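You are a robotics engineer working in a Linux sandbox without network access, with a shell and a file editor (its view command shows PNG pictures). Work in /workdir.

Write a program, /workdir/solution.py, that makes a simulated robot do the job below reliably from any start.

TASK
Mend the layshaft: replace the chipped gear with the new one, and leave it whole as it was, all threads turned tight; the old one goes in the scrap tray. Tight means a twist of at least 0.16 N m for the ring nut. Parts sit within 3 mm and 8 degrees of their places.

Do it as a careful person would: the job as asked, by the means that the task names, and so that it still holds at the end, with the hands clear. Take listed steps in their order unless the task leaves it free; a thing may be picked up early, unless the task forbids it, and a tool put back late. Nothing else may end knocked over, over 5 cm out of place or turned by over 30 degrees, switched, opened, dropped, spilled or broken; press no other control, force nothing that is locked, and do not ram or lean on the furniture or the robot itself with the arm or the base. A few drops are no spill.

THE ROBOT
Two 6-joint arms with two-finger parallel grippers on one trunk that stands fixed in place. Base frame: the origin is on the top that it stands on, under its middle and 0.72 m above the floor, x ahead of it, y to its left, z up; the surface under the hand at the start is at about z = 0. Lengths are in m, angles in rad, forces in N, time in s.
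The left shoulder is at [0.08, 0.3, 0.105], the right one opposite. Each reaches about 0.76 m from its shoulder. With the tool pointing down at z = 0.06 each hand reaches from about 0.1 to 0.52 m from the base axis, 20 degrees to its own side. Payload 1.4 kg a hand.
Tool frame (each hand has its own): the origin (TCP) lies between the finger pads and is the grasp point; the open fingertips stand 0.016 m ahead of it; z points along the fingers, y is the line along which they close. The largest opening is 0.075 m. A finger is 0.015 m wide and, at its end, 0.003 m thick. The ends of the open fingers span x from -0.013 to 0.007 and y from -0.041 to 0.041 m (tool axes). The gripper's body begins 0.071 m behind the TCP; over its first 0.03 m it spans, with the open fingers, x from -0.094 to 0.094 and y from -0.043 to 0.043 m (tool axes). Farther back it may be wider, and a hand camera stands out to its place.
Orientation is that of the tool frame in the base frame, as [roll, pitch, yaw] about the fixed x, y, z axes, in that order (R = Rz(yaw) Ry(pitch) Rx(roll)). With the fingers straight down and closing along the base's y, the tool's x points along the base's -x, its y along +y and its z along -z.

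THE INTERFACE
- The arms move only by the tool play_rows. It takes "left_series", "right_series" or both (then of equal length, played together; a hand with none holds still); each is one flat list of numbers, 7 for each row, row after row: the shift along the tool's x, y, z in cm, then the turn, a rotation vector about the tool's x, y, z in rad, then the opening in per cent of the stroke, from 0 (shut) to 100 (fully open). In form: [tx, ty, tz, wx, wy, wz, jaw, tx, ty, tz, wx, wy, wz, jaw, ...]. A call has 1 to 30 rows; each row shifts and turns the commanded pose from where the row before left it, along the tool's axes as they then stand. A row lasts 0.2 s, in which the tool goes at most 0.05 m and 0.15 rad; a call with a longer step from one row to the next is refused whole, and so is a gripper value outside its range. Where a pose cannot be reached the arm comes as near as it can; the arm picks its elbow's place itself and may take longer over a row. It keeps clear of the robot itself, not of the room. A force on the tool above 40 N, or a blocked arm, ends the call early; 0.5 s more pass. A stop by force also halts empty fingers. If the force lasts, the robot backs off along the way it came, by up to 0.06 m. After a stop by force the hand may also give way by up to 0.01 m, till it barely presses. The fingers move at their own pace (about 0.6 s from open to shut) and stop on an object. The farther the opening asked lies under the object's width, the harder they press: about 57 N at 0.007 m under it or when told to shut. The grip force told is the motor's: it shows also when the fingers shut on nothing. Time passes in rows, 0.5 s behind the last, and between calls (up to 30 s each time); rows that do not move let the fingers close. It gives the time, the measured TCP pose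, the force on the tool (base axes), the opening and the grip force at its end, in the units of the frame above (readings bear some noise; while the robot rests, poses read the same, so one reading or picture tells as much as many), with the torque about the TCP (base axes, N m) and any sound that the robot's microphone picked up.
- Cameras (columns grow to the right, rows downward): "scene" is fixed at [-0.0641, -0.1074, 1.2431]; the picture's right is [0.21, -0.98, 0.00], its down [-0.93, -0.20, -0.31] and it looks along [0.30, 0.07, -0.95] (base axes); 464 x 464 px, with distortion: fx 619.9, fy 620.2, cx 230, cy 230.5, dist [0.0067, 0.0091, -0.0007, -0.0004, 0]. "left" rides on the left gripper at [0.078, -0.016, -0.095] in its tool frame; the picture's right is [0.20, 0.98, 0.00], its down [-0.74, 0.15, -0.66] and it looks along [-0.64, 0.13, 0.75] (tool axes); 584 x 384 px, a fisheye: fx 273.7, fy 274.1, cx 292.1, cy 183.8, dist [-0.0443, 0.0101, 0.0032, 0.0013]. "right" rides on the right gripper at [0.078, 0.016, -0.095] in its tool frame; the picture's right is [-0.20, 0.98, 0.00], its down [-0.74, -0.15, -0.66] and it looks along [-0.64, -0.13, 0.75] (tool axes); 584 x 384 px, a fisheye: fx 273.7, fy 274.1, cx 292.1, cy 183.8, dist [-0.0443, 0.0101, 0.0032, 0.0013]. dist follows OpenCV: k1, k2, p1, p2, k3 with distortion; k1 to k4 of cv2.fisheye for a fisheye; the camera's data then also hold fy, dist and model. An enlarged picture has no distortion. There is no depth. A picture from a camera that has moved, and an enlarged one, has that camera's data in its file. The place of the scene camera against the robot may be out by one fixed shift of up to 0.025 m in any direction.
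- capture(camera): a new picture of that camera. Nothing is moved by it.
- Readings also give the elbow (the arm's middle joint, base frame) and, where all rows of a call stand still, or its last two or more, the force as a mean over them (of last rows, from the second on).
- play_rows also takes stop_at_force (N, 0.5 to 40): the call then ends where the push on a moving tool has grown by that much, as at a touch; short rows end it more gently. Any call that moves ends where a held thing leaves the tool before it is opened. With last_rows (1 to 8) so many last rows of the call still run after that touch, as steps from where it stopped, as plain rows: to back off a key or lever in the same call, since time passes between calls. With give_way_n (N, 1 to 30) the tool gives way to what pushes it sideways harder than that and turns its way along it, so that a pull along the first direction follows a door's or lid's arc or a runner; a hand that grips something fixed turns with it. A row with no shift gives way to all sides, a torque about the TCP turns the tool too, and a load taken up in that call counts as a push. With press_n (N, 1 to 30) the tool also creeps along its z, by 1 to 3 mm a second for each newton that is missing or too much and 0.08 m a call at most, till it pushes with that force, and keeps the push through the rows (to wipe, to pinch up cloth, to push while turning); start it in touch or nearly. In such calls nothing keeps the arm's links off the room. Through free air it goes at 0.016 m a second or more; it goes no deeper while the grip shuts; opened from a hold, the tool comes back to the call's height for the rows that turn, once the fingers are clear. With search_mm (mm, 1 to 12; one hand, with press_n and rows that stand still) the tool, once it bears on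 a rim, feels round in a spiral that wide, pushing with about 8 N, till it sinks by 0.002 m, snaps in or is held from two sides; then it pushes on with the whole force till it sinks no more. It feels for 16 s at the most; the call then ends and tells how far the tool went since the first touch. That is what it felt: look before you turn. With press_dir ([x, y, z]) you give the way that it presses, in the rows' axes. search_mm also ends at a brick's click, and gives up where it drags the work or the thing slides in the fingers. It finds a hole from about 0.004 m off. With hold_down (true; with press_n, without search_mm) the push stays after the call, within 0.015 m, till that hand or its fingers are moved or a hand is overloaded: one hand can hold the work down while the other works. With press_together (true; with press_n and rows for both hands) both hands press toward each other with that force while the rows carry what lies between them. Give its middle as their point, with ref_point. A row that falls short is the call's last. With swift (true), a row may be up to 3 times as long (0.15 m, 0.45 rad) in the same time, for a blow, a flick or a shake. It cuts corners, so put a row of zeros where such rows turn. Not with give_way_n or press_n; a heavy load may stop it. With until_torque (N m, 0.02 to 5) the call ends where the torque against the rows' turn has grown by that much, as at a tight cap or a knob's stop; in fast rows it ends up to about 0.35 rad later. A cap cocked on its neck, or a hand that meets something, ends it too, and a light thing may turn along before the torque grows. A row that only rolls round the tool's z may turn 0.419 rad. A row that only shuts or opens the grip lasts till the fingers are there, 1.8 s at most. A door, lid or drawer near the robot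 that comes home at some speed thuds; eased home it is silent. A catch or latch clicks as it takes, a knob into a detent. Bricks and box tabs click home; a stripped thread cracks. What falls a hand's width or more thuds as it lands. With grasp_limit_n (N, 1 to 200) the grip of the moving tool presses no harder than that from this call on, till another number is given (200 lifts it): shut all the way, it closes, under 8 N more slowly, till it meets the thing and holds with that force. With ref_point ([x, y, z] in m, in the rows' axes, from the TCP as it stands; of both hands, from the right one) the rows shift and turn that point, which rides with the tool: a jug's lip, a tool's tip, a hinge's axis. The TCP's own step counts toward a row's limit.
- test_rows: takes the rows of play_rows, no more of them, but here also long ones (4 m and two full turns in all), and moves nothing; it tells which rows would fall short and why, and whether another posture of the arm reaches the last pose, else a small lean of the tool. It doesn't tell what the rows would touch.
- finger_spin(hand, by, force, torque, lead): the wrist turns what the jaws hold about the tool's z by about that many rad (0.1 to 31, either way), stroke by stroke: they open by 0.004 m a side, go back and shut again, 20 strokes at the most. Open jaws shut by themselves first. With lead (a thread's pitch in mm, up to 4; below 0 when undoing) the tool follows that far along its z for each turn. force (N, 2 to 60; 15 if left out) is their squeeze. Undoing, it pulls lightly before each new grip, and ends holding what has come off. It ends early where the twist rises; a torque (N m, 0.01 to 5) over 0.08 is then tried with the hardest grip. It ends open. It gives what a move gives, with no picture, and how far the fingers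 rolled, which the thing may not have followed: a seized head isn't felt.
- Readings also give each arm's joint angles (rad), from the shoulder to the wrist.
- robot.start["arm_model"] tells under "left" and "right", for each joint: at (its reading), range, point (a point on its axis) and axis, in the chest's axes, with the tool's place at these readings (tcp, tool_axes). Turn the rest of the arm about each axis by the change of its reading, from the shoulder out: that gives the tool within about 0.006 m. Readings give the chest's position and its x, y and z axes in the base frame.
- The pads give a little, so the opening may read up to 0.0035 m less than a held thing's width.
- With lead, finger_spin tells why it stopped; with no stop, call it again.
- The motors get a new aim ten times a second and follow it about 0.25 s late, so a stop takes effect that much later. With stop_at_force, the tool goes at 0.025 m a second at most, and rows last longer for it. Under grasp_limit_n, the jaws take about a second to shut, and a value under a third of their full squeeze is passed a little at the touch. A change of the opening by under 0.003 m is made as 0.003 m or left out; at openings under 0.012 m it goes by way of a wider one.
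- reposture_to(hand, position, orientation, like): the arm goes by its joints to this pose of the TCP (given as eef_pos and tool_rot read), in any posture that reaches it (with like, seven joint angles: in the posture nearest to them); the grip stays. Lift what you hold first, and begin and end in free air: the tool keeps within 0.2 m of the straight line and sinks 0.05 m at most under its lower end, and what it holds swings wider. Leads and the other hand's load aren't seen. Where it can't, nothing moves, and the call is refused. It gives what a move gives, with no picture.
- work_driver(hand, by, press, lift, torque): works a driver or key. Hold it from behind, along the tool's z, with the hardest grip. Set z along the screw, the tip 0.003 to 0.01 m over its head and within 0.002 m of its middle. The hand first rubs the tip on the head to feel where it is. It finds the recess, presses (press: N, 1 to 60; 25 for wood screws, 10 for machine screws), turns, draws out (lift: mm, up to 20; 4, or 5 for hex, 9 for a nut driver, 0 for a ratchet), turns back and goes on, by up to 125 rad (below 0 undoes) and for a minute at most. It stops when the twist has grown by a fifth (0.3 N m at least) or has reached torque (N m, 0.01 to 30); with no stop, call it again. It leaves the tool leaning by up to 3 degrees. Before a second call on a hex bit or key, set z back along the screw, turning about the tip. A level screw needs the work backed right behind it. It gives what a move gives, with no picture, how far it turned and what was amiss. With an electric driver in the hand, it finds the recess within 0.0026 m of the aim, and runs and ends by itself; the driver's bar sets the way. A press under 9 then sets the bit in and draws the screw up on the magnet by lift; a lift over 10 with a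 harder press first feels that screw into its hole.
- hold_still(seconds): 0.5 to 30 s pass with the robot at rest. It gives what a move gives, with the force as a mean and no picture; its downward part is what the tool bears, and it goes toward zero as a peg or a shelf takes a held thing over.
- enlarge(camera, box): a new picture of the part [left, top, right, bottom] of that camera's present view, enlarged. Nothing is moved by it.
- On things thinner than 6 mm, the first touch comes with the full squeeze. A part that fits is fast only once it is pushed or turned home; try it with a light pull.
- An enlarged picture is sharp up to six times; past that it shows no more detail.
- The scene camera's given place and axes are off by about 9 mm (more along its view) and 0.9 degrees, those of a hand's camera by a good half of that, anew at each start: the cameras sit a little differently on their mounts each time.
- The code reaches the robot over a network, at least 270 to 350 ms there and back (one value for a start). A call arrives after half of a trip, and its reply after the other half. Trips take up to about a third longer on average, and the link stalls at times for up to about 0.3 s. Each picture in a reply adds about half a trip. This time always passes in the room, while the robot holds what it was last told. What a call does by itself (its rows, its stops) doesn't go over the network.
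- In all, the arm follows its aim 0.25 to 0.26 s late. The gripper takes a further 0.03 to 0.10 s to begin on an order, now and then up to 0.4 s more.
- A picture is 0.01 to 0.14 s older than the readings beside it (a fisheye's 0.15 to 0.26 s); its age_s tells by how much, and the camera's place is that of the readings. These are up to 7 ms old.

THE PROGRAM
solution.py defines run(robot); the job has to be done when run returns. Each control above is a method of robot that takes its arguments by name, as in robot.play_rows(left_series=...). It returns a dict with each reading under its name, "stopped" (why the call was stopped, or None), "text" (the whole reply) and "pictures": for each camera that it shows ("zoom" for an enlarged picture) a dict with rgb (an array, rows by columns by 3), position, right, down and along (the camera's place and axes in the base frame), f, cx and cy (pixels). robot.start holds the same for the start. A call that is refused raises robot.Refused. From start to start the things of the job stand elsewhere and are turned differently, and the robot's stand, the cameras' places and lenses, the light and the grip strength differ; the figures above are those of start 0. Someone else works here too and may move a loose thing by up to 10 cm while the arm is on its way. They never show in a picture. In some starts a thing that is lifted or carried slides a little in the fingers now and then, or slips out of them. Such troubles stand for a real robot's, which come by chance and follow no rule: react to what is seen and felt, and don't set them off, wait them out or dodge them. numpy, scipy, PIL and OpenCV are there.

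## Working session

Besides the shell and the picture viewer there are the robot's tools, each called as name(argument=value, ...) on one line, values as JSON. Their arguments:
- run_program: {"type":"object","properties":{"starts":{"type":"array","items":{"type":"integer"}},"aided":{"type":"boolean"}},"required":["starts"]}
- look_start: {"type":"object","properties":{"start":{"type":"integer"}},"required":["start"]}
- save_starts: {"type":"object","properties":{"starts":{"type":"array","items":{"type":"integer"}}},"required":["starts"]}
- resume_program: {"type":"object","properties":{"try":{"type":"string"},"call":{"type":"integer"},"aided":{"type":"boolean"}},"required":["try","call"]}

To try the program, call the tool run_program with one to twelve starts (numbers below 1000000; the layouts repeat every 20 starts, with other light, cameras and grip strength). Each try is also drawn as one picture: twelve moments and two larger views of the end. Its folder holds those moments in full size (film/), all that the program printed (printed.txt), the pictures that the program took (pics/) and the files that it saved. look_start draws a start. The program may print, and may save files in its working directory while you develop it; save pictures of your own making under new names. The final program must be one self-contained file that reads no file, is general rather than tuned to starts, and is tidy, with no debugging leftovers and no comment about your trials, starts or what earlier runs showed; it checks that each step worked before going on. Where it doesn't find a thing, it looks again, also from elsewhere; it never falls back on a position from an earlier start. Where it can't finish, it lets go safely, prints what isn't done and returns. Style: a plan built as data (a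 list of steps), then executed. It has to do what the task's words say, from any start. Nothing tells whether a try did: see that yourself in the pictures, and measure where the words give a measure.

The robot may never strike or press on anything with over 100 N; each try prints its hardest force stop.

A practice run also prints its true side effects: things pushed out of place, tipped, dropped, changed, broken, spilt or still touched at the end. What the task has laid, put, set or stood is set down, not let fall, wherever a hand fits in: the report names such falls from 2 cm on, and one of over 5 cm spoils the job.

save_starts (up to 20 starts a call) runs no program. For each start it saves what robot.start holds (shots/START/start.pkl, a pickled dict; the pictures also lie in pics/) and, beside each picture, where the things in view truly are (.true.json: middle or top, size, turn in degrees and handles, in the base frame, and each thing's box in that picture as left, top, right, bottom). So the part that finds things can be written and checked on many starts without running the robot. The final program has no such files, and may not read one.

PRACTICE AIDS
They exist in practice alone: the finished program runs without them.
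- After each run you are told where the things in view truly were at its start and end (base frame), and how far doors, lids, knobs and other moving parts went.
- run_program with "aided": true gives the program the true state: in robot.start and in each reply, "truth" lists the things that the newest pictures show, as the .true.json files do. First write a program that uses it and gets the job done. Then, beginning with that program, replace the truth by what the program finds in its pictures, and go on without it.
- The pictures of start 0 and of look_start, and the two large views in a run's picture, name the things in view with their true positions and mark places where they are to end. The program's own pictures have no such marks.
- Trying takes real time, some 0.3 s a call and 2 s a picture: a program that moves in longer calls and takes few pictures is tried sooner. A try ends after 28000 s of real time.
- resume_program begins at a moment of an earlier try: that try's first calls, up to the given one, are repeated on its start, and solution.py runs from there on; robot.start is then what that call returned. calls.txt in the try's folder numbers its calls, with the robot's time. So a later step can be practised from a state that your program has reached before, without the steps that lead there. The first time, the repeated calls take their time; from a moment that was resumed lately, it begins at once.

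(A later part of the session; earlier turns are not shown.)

View /workdir/m0.png

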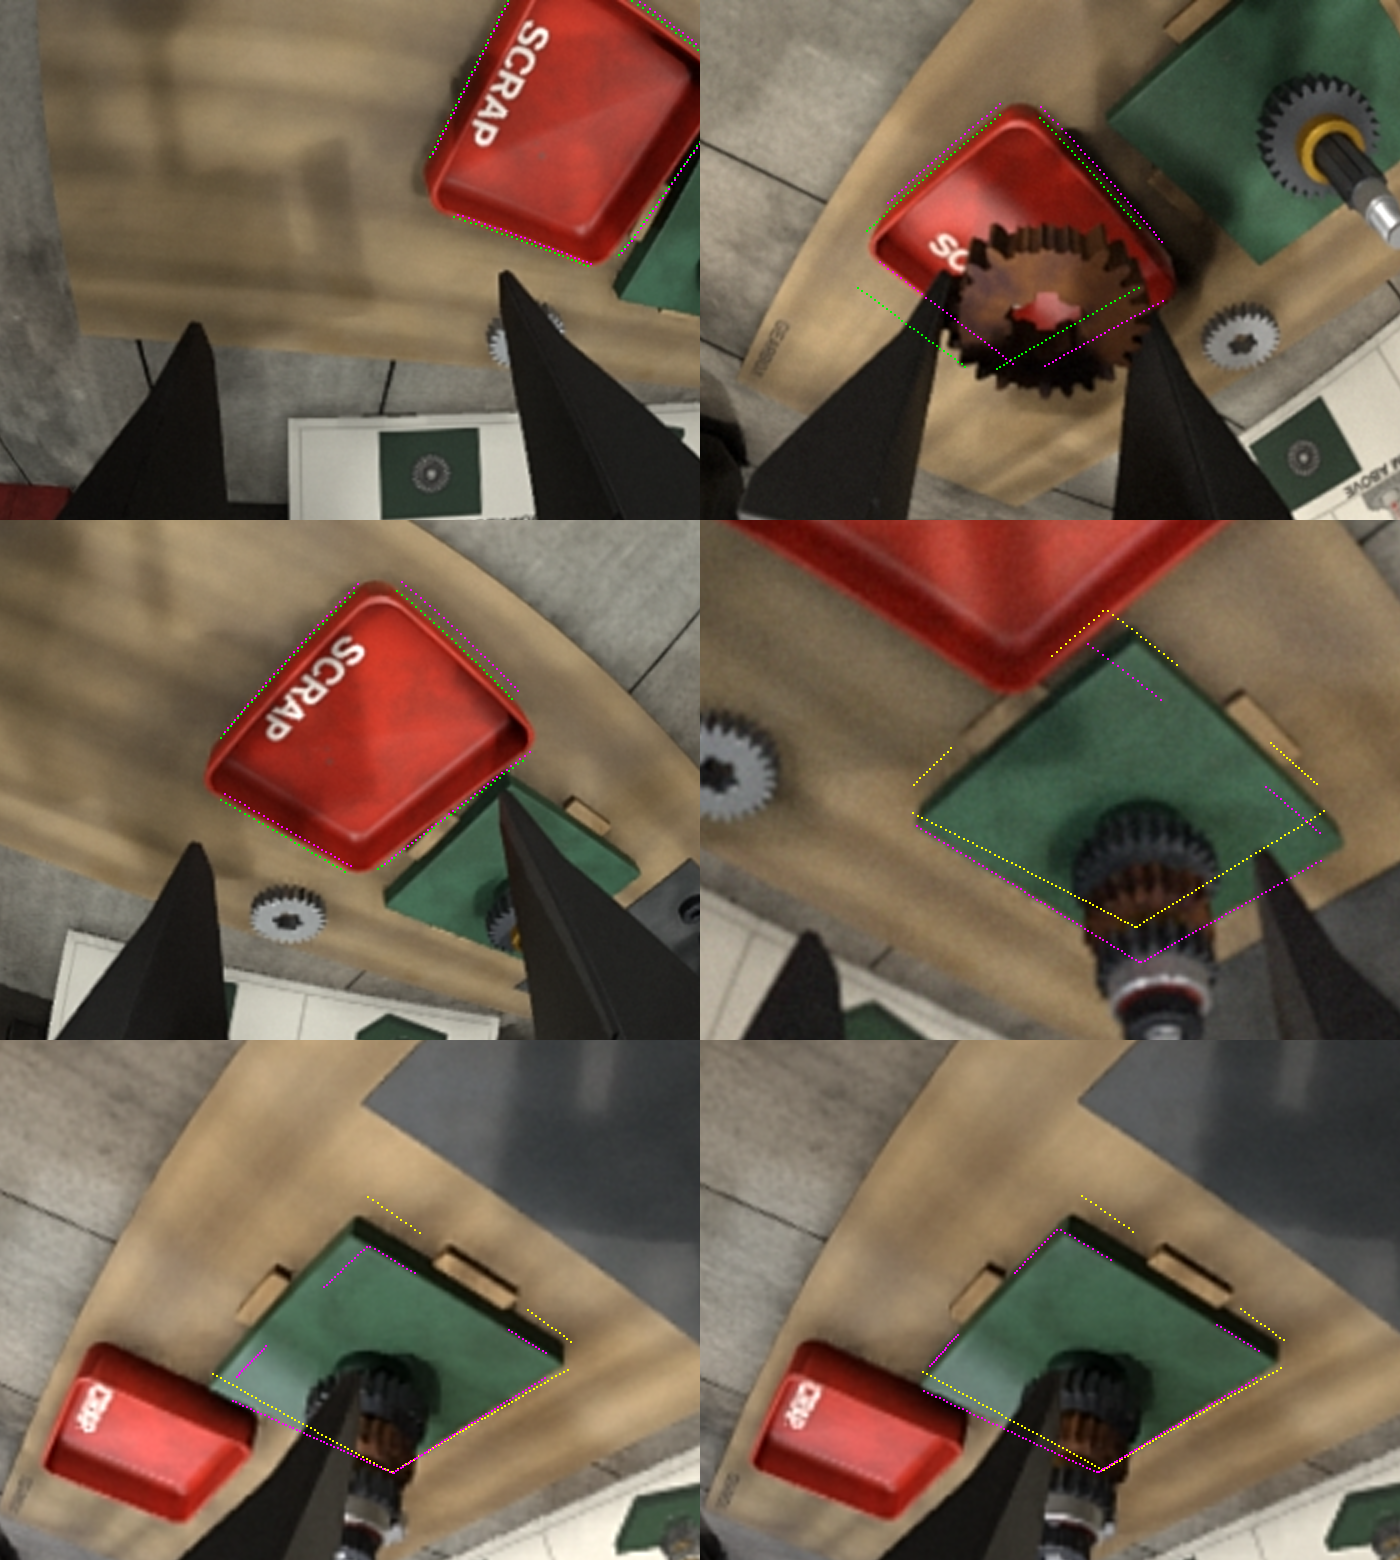

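```bash
cd /workdir; grep -h -o "stopped in row[^|]*" runs/00*/printed.txt runs/01[01]*/printed.txt | cut -c1-330 | sort | uniq -c | sort -rn | head -8; echo; awk '/STEP .* mount new/{c=1} c' runs/015_start7/debug.txt | cut -c1-190 | grep -v 'set_jaw' | head -150
```

```text
      3 stopped in row 10 (left hand): the force on the tool changed by as much as was asked; the commanded pose now lies on the row's line, as far along as the tool got 
      1 stopped in row 9 (left hand): the force on the tool changed by as much as was asked; the commanded pose now lies on the row's line, as far along as the tool got 
      1 stopped in row 11 (left hand): the force on the tool changed by as much as was asked; the commanded pose now lies on the row's line, as far along as the tool got 

STEP 240 mount new gear cpu 19 t 547.1
   241 lookouts/travel r p [ -33.44 -147.01  150.42] yaw 41 ln 8 lag [ 3.01  1.06 -0.42 -0.12 -0.06 -0.23] F [-4.2 -3.1 -3.8] Mz 0.04 w 75.0 0.0  
    #57 new gear 0.87 [115.98 -30.8    6.51] tilt [0.09 0.43] yaw 103.2 in tool [-167.09   -9.81  184.89] true [114. -27.  12.] -17.0 0
   244 fetch/travel r p [117.59 -30.43  41.65] yaw 39 ln 18 lag [-0.89  0.21 -1.28 -0.04 -0.03  0.41] F [-1.3  0.4  1.5] Mz -0.02 w 75.0 0.1  
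    #58 new gear 0.90 [115.24 -26.35  10.01] tilt [-0.02  0.11] yaw -136.9 in tool [ 9.06  4.62 46.33] true [114. -27.  12.] -17.0 0
   246 fetch/settle r p [117.19 -26.87  40.72] yaw 40 ln 18 lag [-1.22  1.13  0.94 -0.11  0.06  0.07] F [-6.2 -5.3 -1.6] Mz 0.0 w 65.0 0.1  
   247 put_on/fetch r p [115.83 -24.62  31.56] yaw 40 ln 18 lag [ 0.1  -1.11 -1.7  -0.07 -0.05 -0.11] F [-0.2 -0.2  2. ] Mz 0.06 w 65.0 0.1  
   248 put_on/fetch r p [115.38 -24.65  14.37] yaw 40 ln 18 lag [ 0.62 -1.1  -0.5   0.02  0.17 -0.15] F [3.7 3.4 4.2] Mz 0.04 w 65.0 0.0  
   250 put_on/fetch r p [115.28 -24.32  36.51] yaw 40 ln 18 lag [ 0.66 -1.5   2.33  0.29 -0.05 -0.19] F [-6.4 -5.9 -3.7] Mz 0.01 w 50.5 36.4  
    #59 new gear 0.77 [114.61 -24.82  33.18] tilt [-0.08  0.39] yaw -16.7 in tool [ 1.81  0.05 18.92] true [115. -27.  34.] -17.0 0
   252 put_on/travel r p [ -0.22  -0.02 136.57] yaw 27 ln 18 lag [ 0.94  0.38  1.42 -0.06 -0.11 -0.33] F [ 0.4  0.8 -1.6] Mz 0.04 w 50.5 36.9  
    #60 plate 130 [-1.42  1.05 -0.78  0.1   0.    0.2 ]
    #61 new gear 0.69 [ -2.6    1.12 132.48] tilt [ 0.25 -0.05] yaw 90.5 in tool [ 1.91 -0.   18.91] true [ -3.   1. 133.] -29.0 0
   255 mount/put_on r p [ -0.2    0.48 136.3 ] yaw 26 ln 18 lag [ 1.01 -0.12 -0.94  0.12 -0.03  0.13] F [-4.9 -7.5 -5.5] Mz 0.0 w 50.5 37.4  
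    #62 plate 130 [ 0.09 -0.26  1.05  0.18  0.    0.03]
    #63 new gear 0.69 [ -1.02   0.12 134.12] tilt [ 0.06 -0.06] yaw -150.1 in tool [ 1.96  0.01 18.87] true [ -2.   0. 134.] -30.0 0
   258 mount/put_on r p [  0.72  -1.26 134.82] yaw 26 ln 18 lag [ 0.1   1.59  0.49  0.21 -0.26  0.32] F [ 0.4  1.1 -0.4] Mz 0.02 w 50.5 37.2  
    #64 plate 130 [-0.75  0.37 -0.33 -0.05 -0.02  0.09]
    #65 new gear 0.70 [ -0.94  -1.23 131.16] tilt [0.24 0.26] yaw -90.2 in tool [ 1.96  0.01 18.87] true [ -2.  -1. 130.] -30.0 1
   261 mount/put_on r p [  1.42   1.16 134.72] yaw 26 ln 18 lag [-0.52 -0.73  0.62 -0.1   0.04  0.23] F [4.8 6.4 1.5] Mz -0.01 w 50.5 37.0  
    #66 plate 130 [ 0.07 -0.18 -0.09 -0.07  0.04 -0.03]
    #67 new gear 0.69 [  0.59   0.43 131.16] tilt [ 0.   -0.04] yaw -90.3 in tool [ 1.94  0.   18.89] true [  0.   1. 131.] -30.0 0
   264 put_on/slide r p [ 0.8   2.2  71.38] yaw 26 ln 18 lag [ 0.01 -1.79 -2.04 -0.04 -0.17  0.22] F [3.6 6.1 6.1] Mz -0.03 w 50.4 36.1  
   266 put_on/release r p [  1.84   4.07 138.9 ] yaw 26 ln 19 lag [-0.92 -3.46 -0.85 -0.77  0.27  0.08] F [-5.8 -8.  -5.5] Mz 0.04 w 61.3 0.1  
    #68 plate 120 [ 1.97 -0.88  0.13  0.07 -0.11 -0.3 ]
    #69 new gear 0.67 [ 0.65  0.19 67.32] tilt [-0.17 -0.04] yaw -88.5 in tool [27.7  -0.87 83.12] true [ 0.  0. 68.] -28.0 0
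STEP 269 mount spacer cpu 27 t 589.8
   270 park/travel r p [  76.85 -348.51  114.71] yaw -1 ln 3 lag [-0.37  1.67 -1.08  0.46  0.01  0.07] F [-0.2 -1.4  1.8] Mz 0.01 w 75.0 0.0  
   271 fetch/travel l p [ 11.41 241.16  43.43] yaw -1 ln 2 lag [-1.52  0.86 -1.    0.26  0.2  -0.17] F [-0.7  0.1  1.9] Mz 0.06 w 74.8 0.2  
    #70 spacer 0.90 [ 10.24 241.64   9.86] tilt [ 0.41 -1.19] yaw 133.2 in tool [ 2.47  0.61 49.5 ] true [ 15. 246.  14.] -46.0 0
   273 put_on/fetch l p [  8.81 243.59  26.8 ] yaw -1 ln 2 lag [ 1.45 -1.87  1.26 -0.28 -0.3  -0.01] F [-3.7  0.  -2.1] Mz 0.03 w 43.9 0.1  
   274 put_on/fetch l p [ 10.05 241.41  12.72] yaw -2 ln 2 lag [ 0.32  0.27 -0.65 -0.16  0.1   0.39] F [2.8 1.4 1.5] Mz -0.07 w 43.9 0.0  
   276 put_on/fetch l p [ 10.79 241.03  36.5 ] yaw -2 ln 2 lag [-0.41  0.62  0.57 -0.04  0.09  0.39] F [ 0.2  0.7 -3.4] Mz 0.04 w 29.0 37.9  
    #71 spacer 0.87 [ 10.03 241.17  33.97] tilt [ 0.4  -1.21] yaw 133.2 in tool [ 0.85  0.12 18.5 ] true [ 15. 246.  38.] -46.0 0
   278 put_on/travel l p [  1.28   0.29 139.65] yaw -45 ln 3 lag [-0.78 -0.94 -1.64  0.27  0.09 -0.51] F [ 2.  -1.5  1.3] Mz 0.05 w 29.0 38.0  
    #72 plate 162 [ 0.07  0.48 -0.08  0.04 -0.08  0.05]
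    #73 spacer 0.80 [  0.99   1.55 137.31] tilt [-0.23  0.17] yaw 90.2 in tool [ 0.97  0.12 18.28] true [  1.   2. 137.] -90.0 0
   281 mount/put_on l p [  1.69  -0.46 135.  ] yaw -45 ln 3 lag [-1.11 -0.2  -0.67  0.    0.08 -0.16] F [ 3.  -2.7  2.1] Mz -0.01 w 29.0 38.2  
    #74 plate 168 [ 0.4  -0.12 -0.16  0.21  0.21  0.06]
    #75 spacer 0.80 [  1.21   0.55 132.05] tilt [ 0.1  -0.17] yaw 89.8 in tool [ 0.94  0.13 18.31] true [  0.   0. 132.] -90.0 0
   284 mount/put_on l p [ -0.03  -1.3  133.98] yaw -45 ln 2 lag [ 0.51  0.71  0.38 -0.25 -0.19  0.13] F [ 1.6 -1.8  1.5] Mz -0.02 w 29.0 38.2  
    #76 plate 173 [ 0.54  0.32 -0.1  -0.07 -0.04  0.03]
    #77 spacer 0.80 [  0.06  -0.41 131.64] tilt [ 0.19 -0.21] yaw 89.5 in tool [ 0.95  0.13 18.31] true [  0.   0. 131.] -90.0 1
   287 put_on/slide l p [-0.42 -0.63 81.65] yaw -45 ln 2 lag [ 0.93  0.1  -1.31 -0.45 -0.12  0.15] F [ 2.2 -2.4  6.8] Mz 0.02 w 29.0 38.0  
   289 put_on/release l p [ -0.07  -2.69 137.14] yaw -46 ln 3 lag [ 0.58  2.06  0.85 -0.13 -0.1   0.56] F [-6.1  6.2 -4. ] Mz 0.03 w 39.9 0.0  
    #78 plate 188 [-0.33 -0.01  0.11 -0.06 -0.01 -0.02]
    #79 spacer 0.58 [ 0.05 -0.11 80.16] tilt [-0.11  0.03] yaw 89.5 in tool [ 3.25  2.98 72.38] true [-1.  0. 80.] -91.0 0
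STEP 292 mount small gear cpu 29 t 625.7
   293 fetch/travel l p [-60.85 238.58  40.55] yaw -2 ln 2 lag [ 1.71  1.13 -0.34 -0.01  0.08 -0.32] F [ 1.3 -0.8  2.9] Mz 0.03 w 74.8 0.0  
    #80 small gear 0.86 [-58.8  241.57   7.45] tilt [ 0.81 -1.  ] yaw 132.5 in tool [-0.75  3.05 49.16] true [-54. 244.  14.] -48.0 0
   295 fetch/settle l p [-58.45 241.45  40.14] yaw -2 ln 2 lag [-0.31  0.08  0.41  0.11 -0.22  0.03] F [-3.4 -0.9 -1.2] Mz 0.02 w 56.5 0.0  
   296 put_on/fetch l p [-59.02 241.84  26.86] yaw -2 ln 2 lag [ 0.28 -0.31 -1.2   0.11 -0.16 -0.08] F [ 0.2 -1.1  1.4] Mz 0.04 w 56.5 0.0  
   297 put_on/fetch l p [-58.83 241.09  10.05] yaw -3 ln 2 lag [ 0.2   0.44 -0.39  0.13  0.24  0.15] F [-2.  -0.8  6.6] Mz 0.0 w 56.5 0.1  
   299 put_on/fetch l p [-57.7  241.89  32.94] yaw -3 ln 2 lag [-0.97 -0.2   1.72 -0.45  0.09  0.35] F [ 2.1  0.1 -1.3] Mz -0.03 w 42.1 38.4  
    #81 small gear 0.75 [-58.2  242.1   30.82] tilt [ 0.81 -0.98] yaw 132.2 in tool [ 0.59  0.17 18.1 ] true [-53. 246.  37.] -48.0 0
   301 put_on/travel l p [  0.51  -1.78 140.75] yaw -44 ln 4 lag [-0.18  1.13 -2.74  0.73  0.32 -0.47] F [-4.5  4.7 -3.7] Mz 0.05 w 42.1 38.3  
    #82 plate 156 [-1.12 -0.7  -0.05 -0.02 -0.2  -0.26]
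    #83 small gear 0.80 [ -0.61  -2.54 138.67] tilt [-0.38  0.85] yaw 90.1 in tool [ 0.48  0.13 18.28] true [ -1.  -2. 139.] -90.0 1
   304 mount/put_on l p [ -1.04  -0.31 134.95] yaw -45 ln 3 lag [ 1.12 -0.02 -0.65 -0.01 -0.29  0.18] F [-0.3  0.   0.1] Mz -0.02 w 42.1 38.4  
    #84 plate 159 [-0.18  0.21  0.48 -0.13  0.08  0.02]
    #85 small gear 0.79 [ -1.52   0.03 133.14] tilt [0.33 0.11] yaw 89.9 in tool [ 0.47  0.14 18.29] true [ -2.   0. 134.] -90.0 0
   307 mount/put_on l p [  0.45  -0.3  132.87] yaw -45 ln 3 lag [-0.28 -0.03  1.44 -0.05  0.07  0.12] F [ 0.4 -0.7 -0.4] Mz 0.02 w 42.1 38.5  
    #86 plate 157 [ 0.14 -0.01 -0.58  0.09  0.07  0.01]
    #87 small gear 0.79 [  0.32   0.21 129.81] tilt [-0.   -0.14] yaw 89.9 in tool [ 0.46  0.15 18.3 ] true [ -1.   0. 130.] -90.0 0
   310 put_on/slide l p [ 0.23 -0.02 91.27] yaw -45 ln 3 lag [-0.08 -0.28 -0.95 -0.14 -0.   -0.  ] F [ 4.3 -4.6  7.4] Mz 0.02 w 42.1 38.4  
   312 put_on/release l p [  0.39   0.72 136.96] yaw -45 ln 3 lag [-0.18 -1.02  1.04 -0.14  0.25  0.1 ] F [-4.6  6.3 -3.6] Mz -0.04 w 53.1 0.0  
    #88 plate 173 [ 0.48  0.62  0.58  0.09 -0.01  0.13]
    #89 small gear 0.72 [ 0.91  0.01 89.29] tilt [-0.1  -0.06] yaw 90.0 in tool [ 2.   -1.34 64.09] true [ 0.  0. 90.] -90.0 0
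STEP 315 mount bearing cpu 35 t 661.1
   316 fetch/travel l p [ 10.9  173.31  45.26] yaw -16 ln 2 lag [-0.23 -0.96 -2.04 -0.65  0.16  0.1 ] F [ 0.  -1.4  1.4] Mz 0.04 w 75.0 0.1  
    #90 bearing 0.93 [  9.82 173.15  10.59] tilt [ 0.53 -0.81] yaw 118.3 in tool [ 2.18 -0.87 50.61] true [ 15.  174.   14.5] -63.0 0
   318 put_on/fetch l p [ 10.19 173.36  28.91] yaw -16 ln 2 lag [-0.28 -0.31 -0.11  0.24 -0.04 -0.32] F [ 0.3 -1.7  1.6] Mz 0.04 w 48.9 0.1  
   319 put_on/fetch l p [  9.77 172.23  12.04] yaw -16 ln 2 lag [ 0.13  0.82  0.76  0.24 -0.04  0.13] F [-4.9  1.5  1.6] Mz 0.0 w 48.9 0.0  
   321 put_on/fetch l p [ 11.01 172.19  35.03] yaw -17 ln 2 lag [-1.12  1.02  2.76 -0.31 -0.06  0.4 ] F [ 0.2  1.1 -2.8] Mz -0.04 w 33.9 36.8  
    #91 bearing 0.90 [ 11.34 172.13  33.82] tilt [ 0.25 -0.98] yaw 118.3 in tool [-0.3   0.03 17.22] true [ 16.  175.   36.5] -64.0 0
   323 put_on/travel l p [ -0.61  -0.35 139.79] yaw -45 ln 3 lag [ 0.34  0.5  -1.79  0.32 -0.05 -0.14] F [-5.1  5.1 -5.1] Mz 0.02 w 33.9 37.4  
    #92 plate 158 [-0.56 -0.46 -0.1  -0.21 -0.19  0.03]
    #93 bearing 0.85 [ -0.5   -1.43 138.84] tilt [-0.13  0.47] yaw 90.1 in tool [-0.32  0.04 17.28] true [ -1.   -2.  138.5] -92.0 0
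   326 mount/put_on l p [ -1.15   0.77 134.01] yaw -45 ln 2 lag [ 0.83 -0.51 -0.74 -0.06 -0.14  0.06] F [-3.2  2.9 -1.1] Mz 0.01 w 33.9 37.8  
    #94 plate 160 [ 0.83 -0.18 -0.31  0.08  0.1   0.01]
    #95 bearing 0.86 [ -0.24   0.52 132.25] tilt [ 0.26 -0.16] yaw 89.8 in tool [-0.31  0.04 17.26] true [ -1.    1.  131.5] -92.0 0
   329 put_on/slide l p [ -0.69   0.8  103.4 ] yaw -45 ln 2 lag [ 0.38 -0.56 -2.15 -0.04 -0.14 -0.06] F [ 3.7 -5.   5.3] Mz 0.01 w 33.9 37.4  
   331 put_on/release l p [ -1.42   0.12 138.59] yaw -45 ln 3 lag [ 1.09  0.04 -0.58  0.29 -0.23 -0.16] F [-4.4  4.8 -3.4] Mz 0.01 w 44.9 0.1  
    #96 plate 173 [-0.2   0.1   0.13  0.02  0.06 -0.02]
    #97 bearing 0.70 [ -0.12   0.35 102.52] tilt [0.05 0.12] yaw 90.0 in tool [ 0.2   1.63 52.79] true [  0.    0.  102.5] -92.0 0
STEP 334 screw_on ring nut cpu 36 t 689.2
   335 fetch/travel l p [-58.33 171.18  42.33] yaw -22 ln 2 lag [-0.09 -0.89 -1.12 -0.44  0.1  -0.29] F [-0.2 -1.3  2. ] Mz 0.04 w 74.8 0.2  
    #98 ring nut 0.57 [-56.72 170.66   9.67] tilt [ 1.44 -0.95] yaw 81.9 in tool [-0.59 -0.12 48.7 ] true [-52.  171.   14.5] -29.0 0
   337 put_on/fetch l p [-57.31 170.4   27.47] yaw -23 ln 2 lag [ 0.66  0.26  0.41 -0.12 -0.1   0.29] F [-2.7  2.8  0.1] Mz 0.04 w 42.6 0.0  
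   338 put_on/fetch l p [-55.68 170.98  12.11] yaw -23 ln 2 lag [-0.97 -0.33 -0.23 -0.12 -0.1   0.18] F [-0.5 -0.3  1.3] Mz 0.01 w 42.6 0.1  
   340 put_on/fetch l p [-55.63 171.45  35.63] yaw -23 ln 2 lag [-1.01 -0.85  1.25  0.07 -0.05  0.18] F [-0.7 -0.3 -2.6] Mz 0.01 w 26.7 34.1  
    #99 ring nut 0.52 [-56.83 172.08  34.38] tilt [ 1.03 -1.47] yaw 81.9 in tool [ 1.39  0.12 17.2 ] true [-52.  173.   38.5] -30.0 0
   342 put_on/travel l p [  0.63  -0.96 140.15] yaw -45 ln 4 lag [ 0.33 -0.08 -2.15  0.16  0.35 -0.54] F [-4.7  3.5 -4.2] Mz 0.02 w 26.7 34.5  
    #100 plate 160 [ 0.19  0.07  0.11 -0.   -0.14 -0.02]
    #101 ring nut 0.50 [  0.37  -0.06 138.93] tilt [-0.44  0.21] yaw 59.8 in tool [ 1.19  0.14 17.43] true [  0.    0.  138.5] -52.0 1
   345 screw_on/put_on l p [  1.32  -0.39 133.37] yaw -45 ln 4 lag [-0.63 -0.44  0.12 -0.12 -0.03 -0.34] F [ 1.9 -2.9  2.3] Mz 0.03 w 26.7 33.6  
    #102 plate 157 [-0.66 -0.14  0.09  0.09 -0.02 -0.14]
    #103 ring nut 0.48 [  0.11   0.24 131.65] tilt [-0.28 -0.2 ] yaw 59.5 in tool [ 0.97  0.23 17.69] true [ -1.    1.  131.5] -52.0 1
   348 put_on/slide l p [  0.65   0.05 123.07] yaw -45 ln 4 lag [-0.11 -0.84 -1.32  0.11  0.22  0.04] F [ 3.5 -5.1  7.3] Mz 0.03 w 26.7 34.1  
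   350 put_on/release l p [  1.21  -0.04 137.09] yaw -45 ln 4 lag [-0.74 -0.73  0.91  0.03 -0.02 -0.07] F [-3.8  4.8 -3.1] Mz 0.02 w 37.6 0.0  
    #104 plate 158 [ 0.52  0.54 -0.22 -0.03  0.09  0.26]
    #105 ring nut 0.50 [  0.15   0.28 121.5 ] tilt [ 0.36 -0.21] yaw 59.2 in tool [ 2.14 -0.29 31.62] true [  0.    0.  121.5] -53.0 0
   354 stance/travel l p [  0.37   0.83 136.82] yaw -45 ln 2 lag [-0.47 -0.82  1.18 -0.02 -0.35  0.01] F [ 2.5 -4.1  2.8] Mz 0.01 w 38.4 0.0  
   355 screw_on/stroke l p [  0.98   0.25 124.57] yaw 15 ln 0 lag [-0.93 -0.22 -1.07 -0.07  0.15  0.24] F [ 4.8 -4.   2.4] Mz -0.05 w 38.5 0.1  
    #106 plate 170 [ 0.27  0.07  0.45 -0.24 -0.1  -0.24]
    #107 ring nut 0.50 [  0.14  -0.27 121.59] tilt [1.4  0.36] yaw 59.2 in tool [ 1.38  0.54 19.41] true [  0.    0.  121.5] -53.0 0
   358 stroke/settle l p [ -0.84  -0.56 123.4 ] yaw 15 ln 0 lag [ 0.8   0.58  0.19 -0.04 -0.17  0.14] F [-0.7  0.3 -0.7] Mz -0.09 w 38.5 0.1  
   361 screw_on/stroke l p [  1.17   0.6  123.68] yaw -105 ln 1 lag [-1.   -0.54 -2.5  -0.21  0.61 -0.63] F [ 4.4 -5.8  5.3] Mz 0.08 w 26.6 57.2  
   363 screw_on/stroke l p [ -0.85  -0.04 121.24] yaw 14 ln 0 lag [ 0.75  0.08  1.94 -0.14 -0.38  0.6 ] F [ 0.1 -1.5  0.2] Mz -0.03 w 38.5 0.1  
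   364 stroke/settle l p [ -0.93  -0.59 122.68] yaw 15 ln 0 lag [ 0.88  0.61  0.5  -0.07 -0.21 -0.03] F [ 0.6 -0.8 -2. ] Mz -0.04 w 38.5 0.0  
   367 screw_on/stroke l p [  1.3   -0.14 123.1 ] yaw -105 ln 1 lag [-1.09  0.11 -2.34  0.13  0.73 -0.63] F [ 4.8 -4.3  6. ] Mz 0.08 w 26.6 57.2  
   369 screw_on/stroke l p [ -0.92   0.02 121.59] yaw 14 ln 1 lag [ 0.79  0.04  1.17 -0.21 -0.47  0.6 ] F [-2.5  1.6 -2.6] Mz -0.06 w 38.5 0.1  
   372 screw_on/stroke l p [  1.18   0.22 122.12] yaw -105 ln 0 lag [-1.06 -0.15 -1.78 -0.27  0.41 -0.34] F [ 4.  -3.9  7. ] Mz 0.04 w 26.6 57.2  
   374 screw_on/stroke l p [ -1.78  -0.81 119.54] yaw 14 ln 1 lag [ 1.58  0.84  2.8  -0.11 -0.7   0.42] F [-1.2  0.6 -2. ] Mz -0.01 w 37.5 0.1  
    #108 plate 167 [ 0.86  0.43  0.55 -0.2  -0.15  0.1 ]
    #109 ring nut 0.51 [  0.3   -0.11 120.23] tilt [0.98 0.22] yaw 0.0 in tool [-1.09  0.27 15.9 ] true [  0.    0.  120.5] -51.0 0
   377 stroke/settle l p [  0.17  -0.54 122.59] yaw 15 ln 0 lag [-0.15  0.4  -0.36  0.48  0.09  0.1 ] F [ 5.3 -5.4  2.8] Mz -0.06 w 37.5 0.1  
   380 screw_on/stroke l p [  2.78   1.03 122.54] yaw -105 ln 1 lag [-2.49 -1.04 -2.73  0.07  1.03 -0.68] F [0.1 2.4 1.5] Mz 0.04 w 26.6 56.6  
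   382 screw_on/stroke l p [ -1.62  -0.48 120.57] yaw 14 ln 0 lag [ 1.57  0.48  1.25  0.02 -0.2   0.55] F [ 3.7 -4.4  1.9] Mz -0.03 w 38.5 0.0  
   383 stroke/settle l p [  0.19  -1.25 122.96] yaw 15 ln 0 lag [-0.2   1.21 -1.15  0.13 -0.06  0.15] F [-1.9  0.3 -1.4] Mz -0.08 w 38.5 0.1  
   386 screw_on/stroke l p [  2.44   1.46 123.72] yaw -105 ln 1 lag [-2.21 -1.3  -2.32 -0.57  0.82 -0.62] F [ 3.2 -2.5  4.9] Mz 0.08 w 26.6 57.4  
   388 screw_on/stroke l p [  0.12  -0.88 120.49] yaw 14 ln 0 lag [-0.15  0.86  0.91  0.09 -0.11  0.67] F [-0.6 -0.6 -0.6] Mz -0.06 w 37.6 0.1  
   391 screw_on/stroke l p [  1.82   0.8  121.56] yaw -105 ln 1 lag [-1.64 -0.76 -0.58 -0.15  0.65  0.19] F [-1.2  4.2  0. ] Mz 0.05 w 26.6 57.2  
   393 screw_on/stroke l p [ -0.67  -1.51 120.  ] yaw 14 ln 0 lag [ 0.57  1.52  0.98 -0.05 -0.37  0.55] F [-1.2  2.  -3.1] Mz -0.03 w 38.5 0.1  
    #110 plate 166 [-0.33  0.03 -0.48  0.13  0.13 -0.06]
    #111 ring nut 0.53 [  0.28  -0.1  118.93] tilt [1.1 0.3] yaw 0.0 in tool [-1.74  0.81 16.51] true [  0.    0.  118.5] -48.0 0
   396 stroke/settle l p [ -0.48  -0.22 120.57] yaw 15 ln 0 lag [ 0.45  0.2   0.36  0.07 -0.1  -0.18] F [ 6.8 -5.1  2.1] Mz -0.05 w 38.5 0.0  
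   399 screw_on/stroke l p [  1.1    1.56 121.72] yaw -104 ln 1 lag [-0.94 -1.5  -1.21 -0.22  0.56 -0.9 ] F [-1.4  4.6  0.5] Mz 0.04 w 26.4 56.5  
   401 screw_on/stroke l p [ -1.75  -0.73 119.8 ] yaw 14 ln 0 lag [ 1.66  0.76  0.71 -0.11 -0.32  0.45] F [ 4.1 -2.7  0.7] Mz -0.04 w 38.4 0.1  
   404 screw_on/stroke l p [  1.64   1.92 120.1 ] yaw -105 ln 1 lag [-1.48 -1.74 -0.   -0.63  0.6   0.14] F [ 5.7 -6.   2.7] Mz 0.07 w 26.7 57.2  
   406 screw_on/stroke l p [ -1.6   -0.26 118.94] yaw 15 ln 0 lag [ 1.52  0.26  1.16  0.01 -0.27  0.22] F [ 5.  -5.2  1.7] Mz -0.09 w 37.6 0.0  
   409 screw_on/stroke l p [  1.34   1.79 119.87] yaw -105 ln 1 lag [-1.24 -1.53 -0.19 -0.94  0.36 -0.55] F [ 4.5 -2.4  0.9] Mz 0.07 w 26.6 57.0  
   411 screw_on/stroke l p [ -1.34  -0.52 118.43] yaw 14 ln 1 lag [ 1.21  0.43  1.25  0.31 -0.45  0.9 ] F [-2.1  2.  -1.7] Mz -0.06 w 38.5 0.0  
    #112 plate 165 [ 0.03 -0.1   0.54 -0.02 -0.19  0.02]
    #113 ring nut 0.49 [ -0.14  -0.24 118.16] tilt [1.53 0.28] yaw 0.0 in tool [-0.9   0.19 17.02] true [  0.    0.  117.5] -46.0 0
   416 screw_on/stroke l p [  2.19   1.6  120.04] yaw -105 ln 1 lag [-2.04 -1.53 -0.29 -0.27  0.54 -0.34] F [ 4.  -4.   1.4] Mz 0.06 w 26.6 56.8  
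   418 screw_on/stroke l p [ -0.55  -0.09 119.64] yaw 14 ln 0 lag [ 0.5   0.07  0.1   0.08 -0.2   0.77] F [ 4.6 -3.5  1.2] Mz -0.06 w 38.5 0.0  
   421 screw_on/stroke l p [  1.77   1.46 119.83] yaw -105 ln 1 lag [-1.53 -1.36 -0.5  -0.36  0.84  0.  ] F [ 7.3 -4.8  5.2] Mz 0.08 w 26.7 57.3  
   423 screw_on/stroke l p [ -1.06   0.45 118.76] yaw 15 ln 0 lag [ 1.01 -0.44  0.57 -0.05 -0.18  0.2 ] F [-3.3  2.3 -1.9] Mz -0.05 w 37.6 0.0  
   426 screw_on/stroke l p [  1.5    1.07 120.14] yaw -104 ln 1 lag [-1.33 -0.88 -1.23 -0.67  0.6  -0.97] F [ 4.  -3.1  4.8] Mz 0.09 w 26.2 57.2  
   428 screw_on/stroke l p [ -0.89  -0.81 118.54] yaw 14 ln 0 lag [ 0.86  0.76  0.37  0.15 -0.11  0.71] F [ 4.7 -4.9  1.8] Mz 0.02 w 38.2 0.0  
    #114 plate 167 [ 0.29  0.42 -0.58  0.13  0.28  0.02]
    #115 ring nut 0.47 [  0.21  -0.2  116.57] tilt [1.73 0.69] yaw 0.0 in tool [-1.32 -0.43 17.11] true [  0.    0.  116.5] -42.0 0
   432 screw_on/stroke l p [ -1.74  -0.67 118.1 ] yaw 5 ln 0 lag [ 1.68  0.6   0.43  0.24 -0.13 -0.29] F [-0.3  0.8 -1.2] Mz -0.03 w 26.6 57.1 stopped in row 5 (left hand): the torque grew b
   434 screw_on/stroke l p [ -0.88  -0.11 117.47] yaw 15 ln 0 lag [ 0.76  0.16  0.68 -0.14 -0.41  0.29] F [ 4.4 -3.2  1.1] Mz 0.01 w 38.5 0.1  
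    #116 plate 165 [-0.29 -0.6  -0.2  -0.04 -0.08  0.01]
    #117 ring nut 0.50 [  0.49  -0.15 116.15] tilt [0.89 0.07] yaw 0.0 in tool [-1.64  0.23 17.18] true [  0.    0.  116.5] -51.0 0
   438 screw_on/stroke l p [ -1.63  -0.66 117.51] yaw 1 ln 0 lag [ 1.55  0.63  0.58  0.09 -0.27 -1.03] F [-4.1  4.3  0.7] Mz 0.07 w 26.6 56.9  
   440 screw_on/stroke l p [ -0.14   0.14 118.83] yaw 14 ln 0 lag [ 0.2  -0.02 -0.73 -0.4   0.2   0.68] F [ 3.  -3.8  3. ] Mz -0.06 w 38.5 0.1  
   443 screw_on/stroke l p [  1.55   0.15 119.05] yaw -105 ln 1 lag [-1.28 -0.1  -1.36 -0.21  0.98  0.14] F [ 5.3 -4.5  5.3] Mz 0.06 w 26.6 56.7  
```

```bash
cd /workdir; tail -42 runs/015_start7/debug.txt | cut -c1-230; grep -h -o "stopped in row[^|]*" runs/015_start7/calls.txt | head -3; grep -n 'STEP' runs/015_start7/debug.txt
```

```text
   444 screw_on/stroke/set_jaw l p [  0.84   0.02 118.45] yaw -106 ln 1 lag [-0.61  0.09 -0.76 -0.39  0.84  0.37] F [ 1.5 -0.9  2. ] Mz 0.05 w 38.5 0.1  
   445 screw_on/stroke l p [ -2.3    0.39 115.94] yaw 14 ln 1 lag [ 2.08 -0.34  1.75 -0.18 -0.79  0.45] F [ 7.1 -5.3  2.9] Mz -0.06 w 38.5 0.0  
   446 stroke/settle l p [ -0.51  -0.07 116.88] yaw 15 ln 0 lag [ 0.47  0.08  0.81 -0.04 -0.17  0.16] F [ 0.5 -0.7 -1.9] Mz 0.0 w 38.5 0.0  
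   447 screw_on/stroke/set_jaw l p [ -0.36  -0.6  117.36] yaw 15 ln 0 lag [ 0.36  0.55  0.33  0.15 -0.03 -0.12] F [ 4.5 -3.4  2. ] Mz -0.03 w 26.4 56.6  
   449 screw_on/stroke l p [  1.49   0.4  118.34] yaw -105 ln 0 lag [-1.39 -0.44 -1.07  0.13  0.37 -0.55] F [ 3.3 -3.   3.4] Mz 0.07 w 26.4 56.9  
   450 screw_on/stroke/set_jaw l p [  0.91  -0.07 118.34] yaw -105 ln 0 lag [-0.81  0.03 -1.07  0.13  0.37 -0.55] F [-1.9  3.3 -1.8] Mz -0.05 w 38.4 0.1  
   451 screw_on/stroke l p [ -1.2   -0.29 116.4 ] yaw 14 ln 0 lag [ 1.14  0.31  0.87 -0.07 -0.21  0.45] F [-3.2  3.7 -3.4] Mz -0.06 w 38.4 0.1  
    #118 plate 165 [ 1.21  0.64  0.87 -0.07 -0.14  0.15]
    #119 ring nut 0.51 [  0.82   0.22 114.97] tilt [ 0.52 -0.04] yaw -0.0 in tool [-0.58 -0.33 18.44] true [  0.    0.  115.5] 57.0 0
   454 screw_on/stroke/set_jaw l p [  1.07   0.46 117.86] yaw 15 ln 0 lag [ 0.28  0.23  0.42  0.   -0.12  0.16] F [ 4.1 -3.7  2.5] Mz -0.01 w 26.7 56.9  
   456 screw_on/stroke l p [  2.39   1.16 118.38] yaw -105 ln 1 lag [-2.1  -1.14 -1.82 -0.07  1.03  0.28] F [ 6.3 -5.2  8.4] Mz 0.05 w 26.7 56.8  
   457 screw_on/stroke/set_jaw l p [  0.5    0.61 117.43] yaw -105 ln 0 lag [-0.39 -0.63 -0.87  0.06  0.4   0.28] F [-0.9  1.8 -0.7] Mz -0.03 w 37.6 0.1  
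   458 screw_on/stroke l p [ -1.4   -0.36 114.5 ] yaw 15 ln 1 lag [ 1.24  0.48  2.05 -0.41 -0.55  0.08] F [-1.4  0.  -1.4] Mz -0.05 w 37.6 0.1  
   459 stroke/settle l p [ -0.13  -0.01 117.09] yaw 15 ln 0 lag [ 0.15  0.02 -0.54 -0.02  0.09  0.02] F [ 4.9 -5.5  1.8] Mz 0.03 w 37.6 0.0  
   460 screw_on/stroke/set_jaw l p [  0.03   0.05 116.87] yaw 15 ln 0 lag [-0.05 -0.06 -0.32  0.08 -0.06 -0.1 ] F [ 1. -2.  0.] Mz -0.02 w 26.6 56.8  
   462 screw_on/stroke l p [  2.58   2.34 117.39] yaw -105 ln 1 lag [-2.33 -2.18 -1.24 -0.57  0.92 -0.18] F [ 7.  -5.   3.9] Mz 0.11 w 26.4 57.0  
   463 screw_on/stroke/set_jaw l p [  0.89   0.41 117.55] yaw -105 ln 0 lag [-0.78 -0.38 -1.41 -0.1   0.42 -0.12] F [-2.5  3.2 -1.7] Mz -0.03 w 38.4 0.1  
   464 screw_on/stroke l p [ -1.76  -0.94 114.74] yaw 14 ln 0 lag [ 1.7   0.93  1.39  0.09 -0.22  0.59] F [-1.4  1.6 -2.8] Mz -0.04 w 38.4 0.1  
   465 stroke/settle l p [ -0.07  -0.38 117.52] yaw 15 ln 0 lag [ 0.02  0.35 -1.39  0.13 -0.18 -0.16] F [-4.4  3.5 -2.5] Mz -0.05 w 38.4 0.1  
   466 screw_on/stroke/set_jaw l p [  0.1    0.12 117.44] yaw 15 ln 0 lag [-0.13 -0.1  -1.3  -0.04 -0.11 -0.27] F [ 2.1 -2.6  2.1] Mz -0.06 w 26.4 57.3  
   468 screw_on/stroke l p [  2.21   1.36 118.36] yaw -104 ln 1 lag [-2.04 -1.27 -2.36 -0.32  0.61 -0.98] F [ 4.9 -4.4  4.9] Mz 0.05 w 26.4 56.9  
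   469 screw_on/stroke/set_jaw l p [  0.86   0.49 117.55] yaw -104 ln 0 lag [-0.78 -0.41 -1.55 -0.28  0.28 -0.87] F [-0.4  1.4  0.7] Mz 0.03 w 38.4 0.0  
   470 screw_on/stroke l p [ -1.64  -0.   114.59] yaw 14 ln 0 lag [ 1.57 -0.05  1.4   0.22 -0.25  0.7 ] F [ 6.  -4.6  2.7] Mz -0.06 w 38.4 0.1  
    #120 plate 164 [-0.54 -0.14 -0.76  0.09  0.1  -0.18]
    #121 ring nut 0.50 [  0.01   0.34 113.72] tilt [0.52 0.19] yaw 0.0 in tool [-2.33 -0.03 16.02] true [  0.    0.  114.5] 59.0 0
   473 stroke/settle l p [  0.64  -1.63 116.99] yaw 15 ln 0 lag [-0.63  1.56 -1.    0.29  0.03  0.08] F [ 0.3 -1.2  0.1] Mz -0.03 w 38.4 0.0  
   474 screw_on/stroke/set_jaw l p [ -0.35  -0.15 116.57] yaw 15 ln 0 lag [ 0.3   0.18 -0.58 -0.09 -0.17  0.03] F [ 2.4 -2.   3. ] Mz -0.04 w 26.7 56.8  
   475 screw_on/stroke l p [  1.68   1.6  117.57] yaw -88 ln 1 lag [-1.57 -1.48 -1.58 -0.35  0.4  -0.23] F [-3.5  4.7  0.1] Mz -0.11 w 26.8 57.1 stopped in row 30 (left hand): the torque grew by the amount asked; the commanded pos
   476 screw_on/stroke/set_jaw l p [  1.55   1.09 118.06] yaw -88 ln 1 lag [-1.44 -0.98 -2.06 -0.3   0.44 -0.92] F [-2.4  4.5 -2.3] Mz -0.05 w 37.8 0.0  
   477 screw_on/stroke l p [ -0.5    0.87 114.29] yaw 14 ln 0 lag [ 0.38 -0.8   1.7  -0.23 -0.43  0.31] F [ 4.7 -4.1  1.1] Mz -0.03 w 37.8 0.0  
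    #122 plate 163 [-0.06 -0.    0.36 -0.08  0.01  0.03]
    #123 ring nut 0.48 [  0.23  -0.15 114.14] tilt [1.2  0.49] yaw 0.0 in tool [-0.58 -1.09 16.44] true [  0.    0.  113.5] -44.0 0
   480 screw_on/stroke/set_jaw l p [ -0.49  -0.53 115.09] yaw 15 ln 0 lag [ 0.35  0.32  1.2   0.35 -0.09 -0.09] F [ 4.5 -4.8  3.1] Mz -0.06 w 26.6 57.1  
   481 screw_on/stroke l p [ -1.48  -1.4  115.27] yaw 3 ln 1 lag [ 1.32  1.4   0.81 -0.   -0.58 -3.09] F [-6.9  5.5 -1.3] Mz 0.55 w 26.4 56.8  
   482 screw_on/release/set_jaw l p [ -1.15   0.2  115.21] yaw 0 ln 1 lag [ 1.01 -0.22  0.87  0.08 -0.5  -0.63] F [ 0.8 -1.5 -0.7] Mz 0.07 w 38.4 0.1  
   483 screw_on/release l p [ -0.01  -0.6  137.46] yaw 0 ln 0 lag [-0.02  0.48  0.54  0.42 -0.11 -0.4 ] F [-4.4  3.4 -1.6] Mz -0.01 w 38.4 0.1  
   484 screw_on/release/set_jaw l p [ -0.67  -0.53 137.41] yaw 0 ln 0 lag [ 0.65  0.49  0.59  0.17 -0.04 -0.34] F [-3.2  2.4 -2.4] Mz 0.01 w 75.0 0.0  
    #124 plate 182 [ 0.45  0.09  0.03 -0.1  -0.04  0.33]
    #125 ring nut 0.50 [ -0.05  -0.14 114.12] tilt [1.55 0.46] yaw -12.0 in tool [-0.18  0.17 39.34] true [  0.    0.  113.5] -53.0 0
STEP 486 park cpu 43 t 1067.1
   487 park/travel l p [ 76.64 243.99 105.29] yaw 1 ln 3 lag [-0.69 -1.21 -0.99 -0.05 -0.23 -0.05] F [-1.3 -0.3  1.5] Mz -0.01 w 75.0 0.0  
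END 487
1:STEP 0 survey right cpu 0 t 0.0
20:STEP 16 survey left cpu 1 t 20.2
40:STEP 33 unscrew ring nut cpu 2 t 44.8
155:STEP 166 set_aside bearing cpu 6 t 401.9
172:STEP 182 set_aside small gear cpu 8 t 430.3
189:STEP 198 set_aside spacer cpu 12 t 462.1
205:STEP 213 scrap chipped gear cpu 13 t 492.4
233:STEP 240 mount new gear cpu 19 t 547.1
262:STEP 269 mount spacer cpu 27 t 589.8
286:STEP 292 mount small gear cpu 29 t 625.7
310:STEP 315 mount bearing cpu 35 t 661.1
330:STEP 334 screw_on ring nut cpu 36 t 689.2
466:STEP 486 park cpu 43 t 1067.1
```

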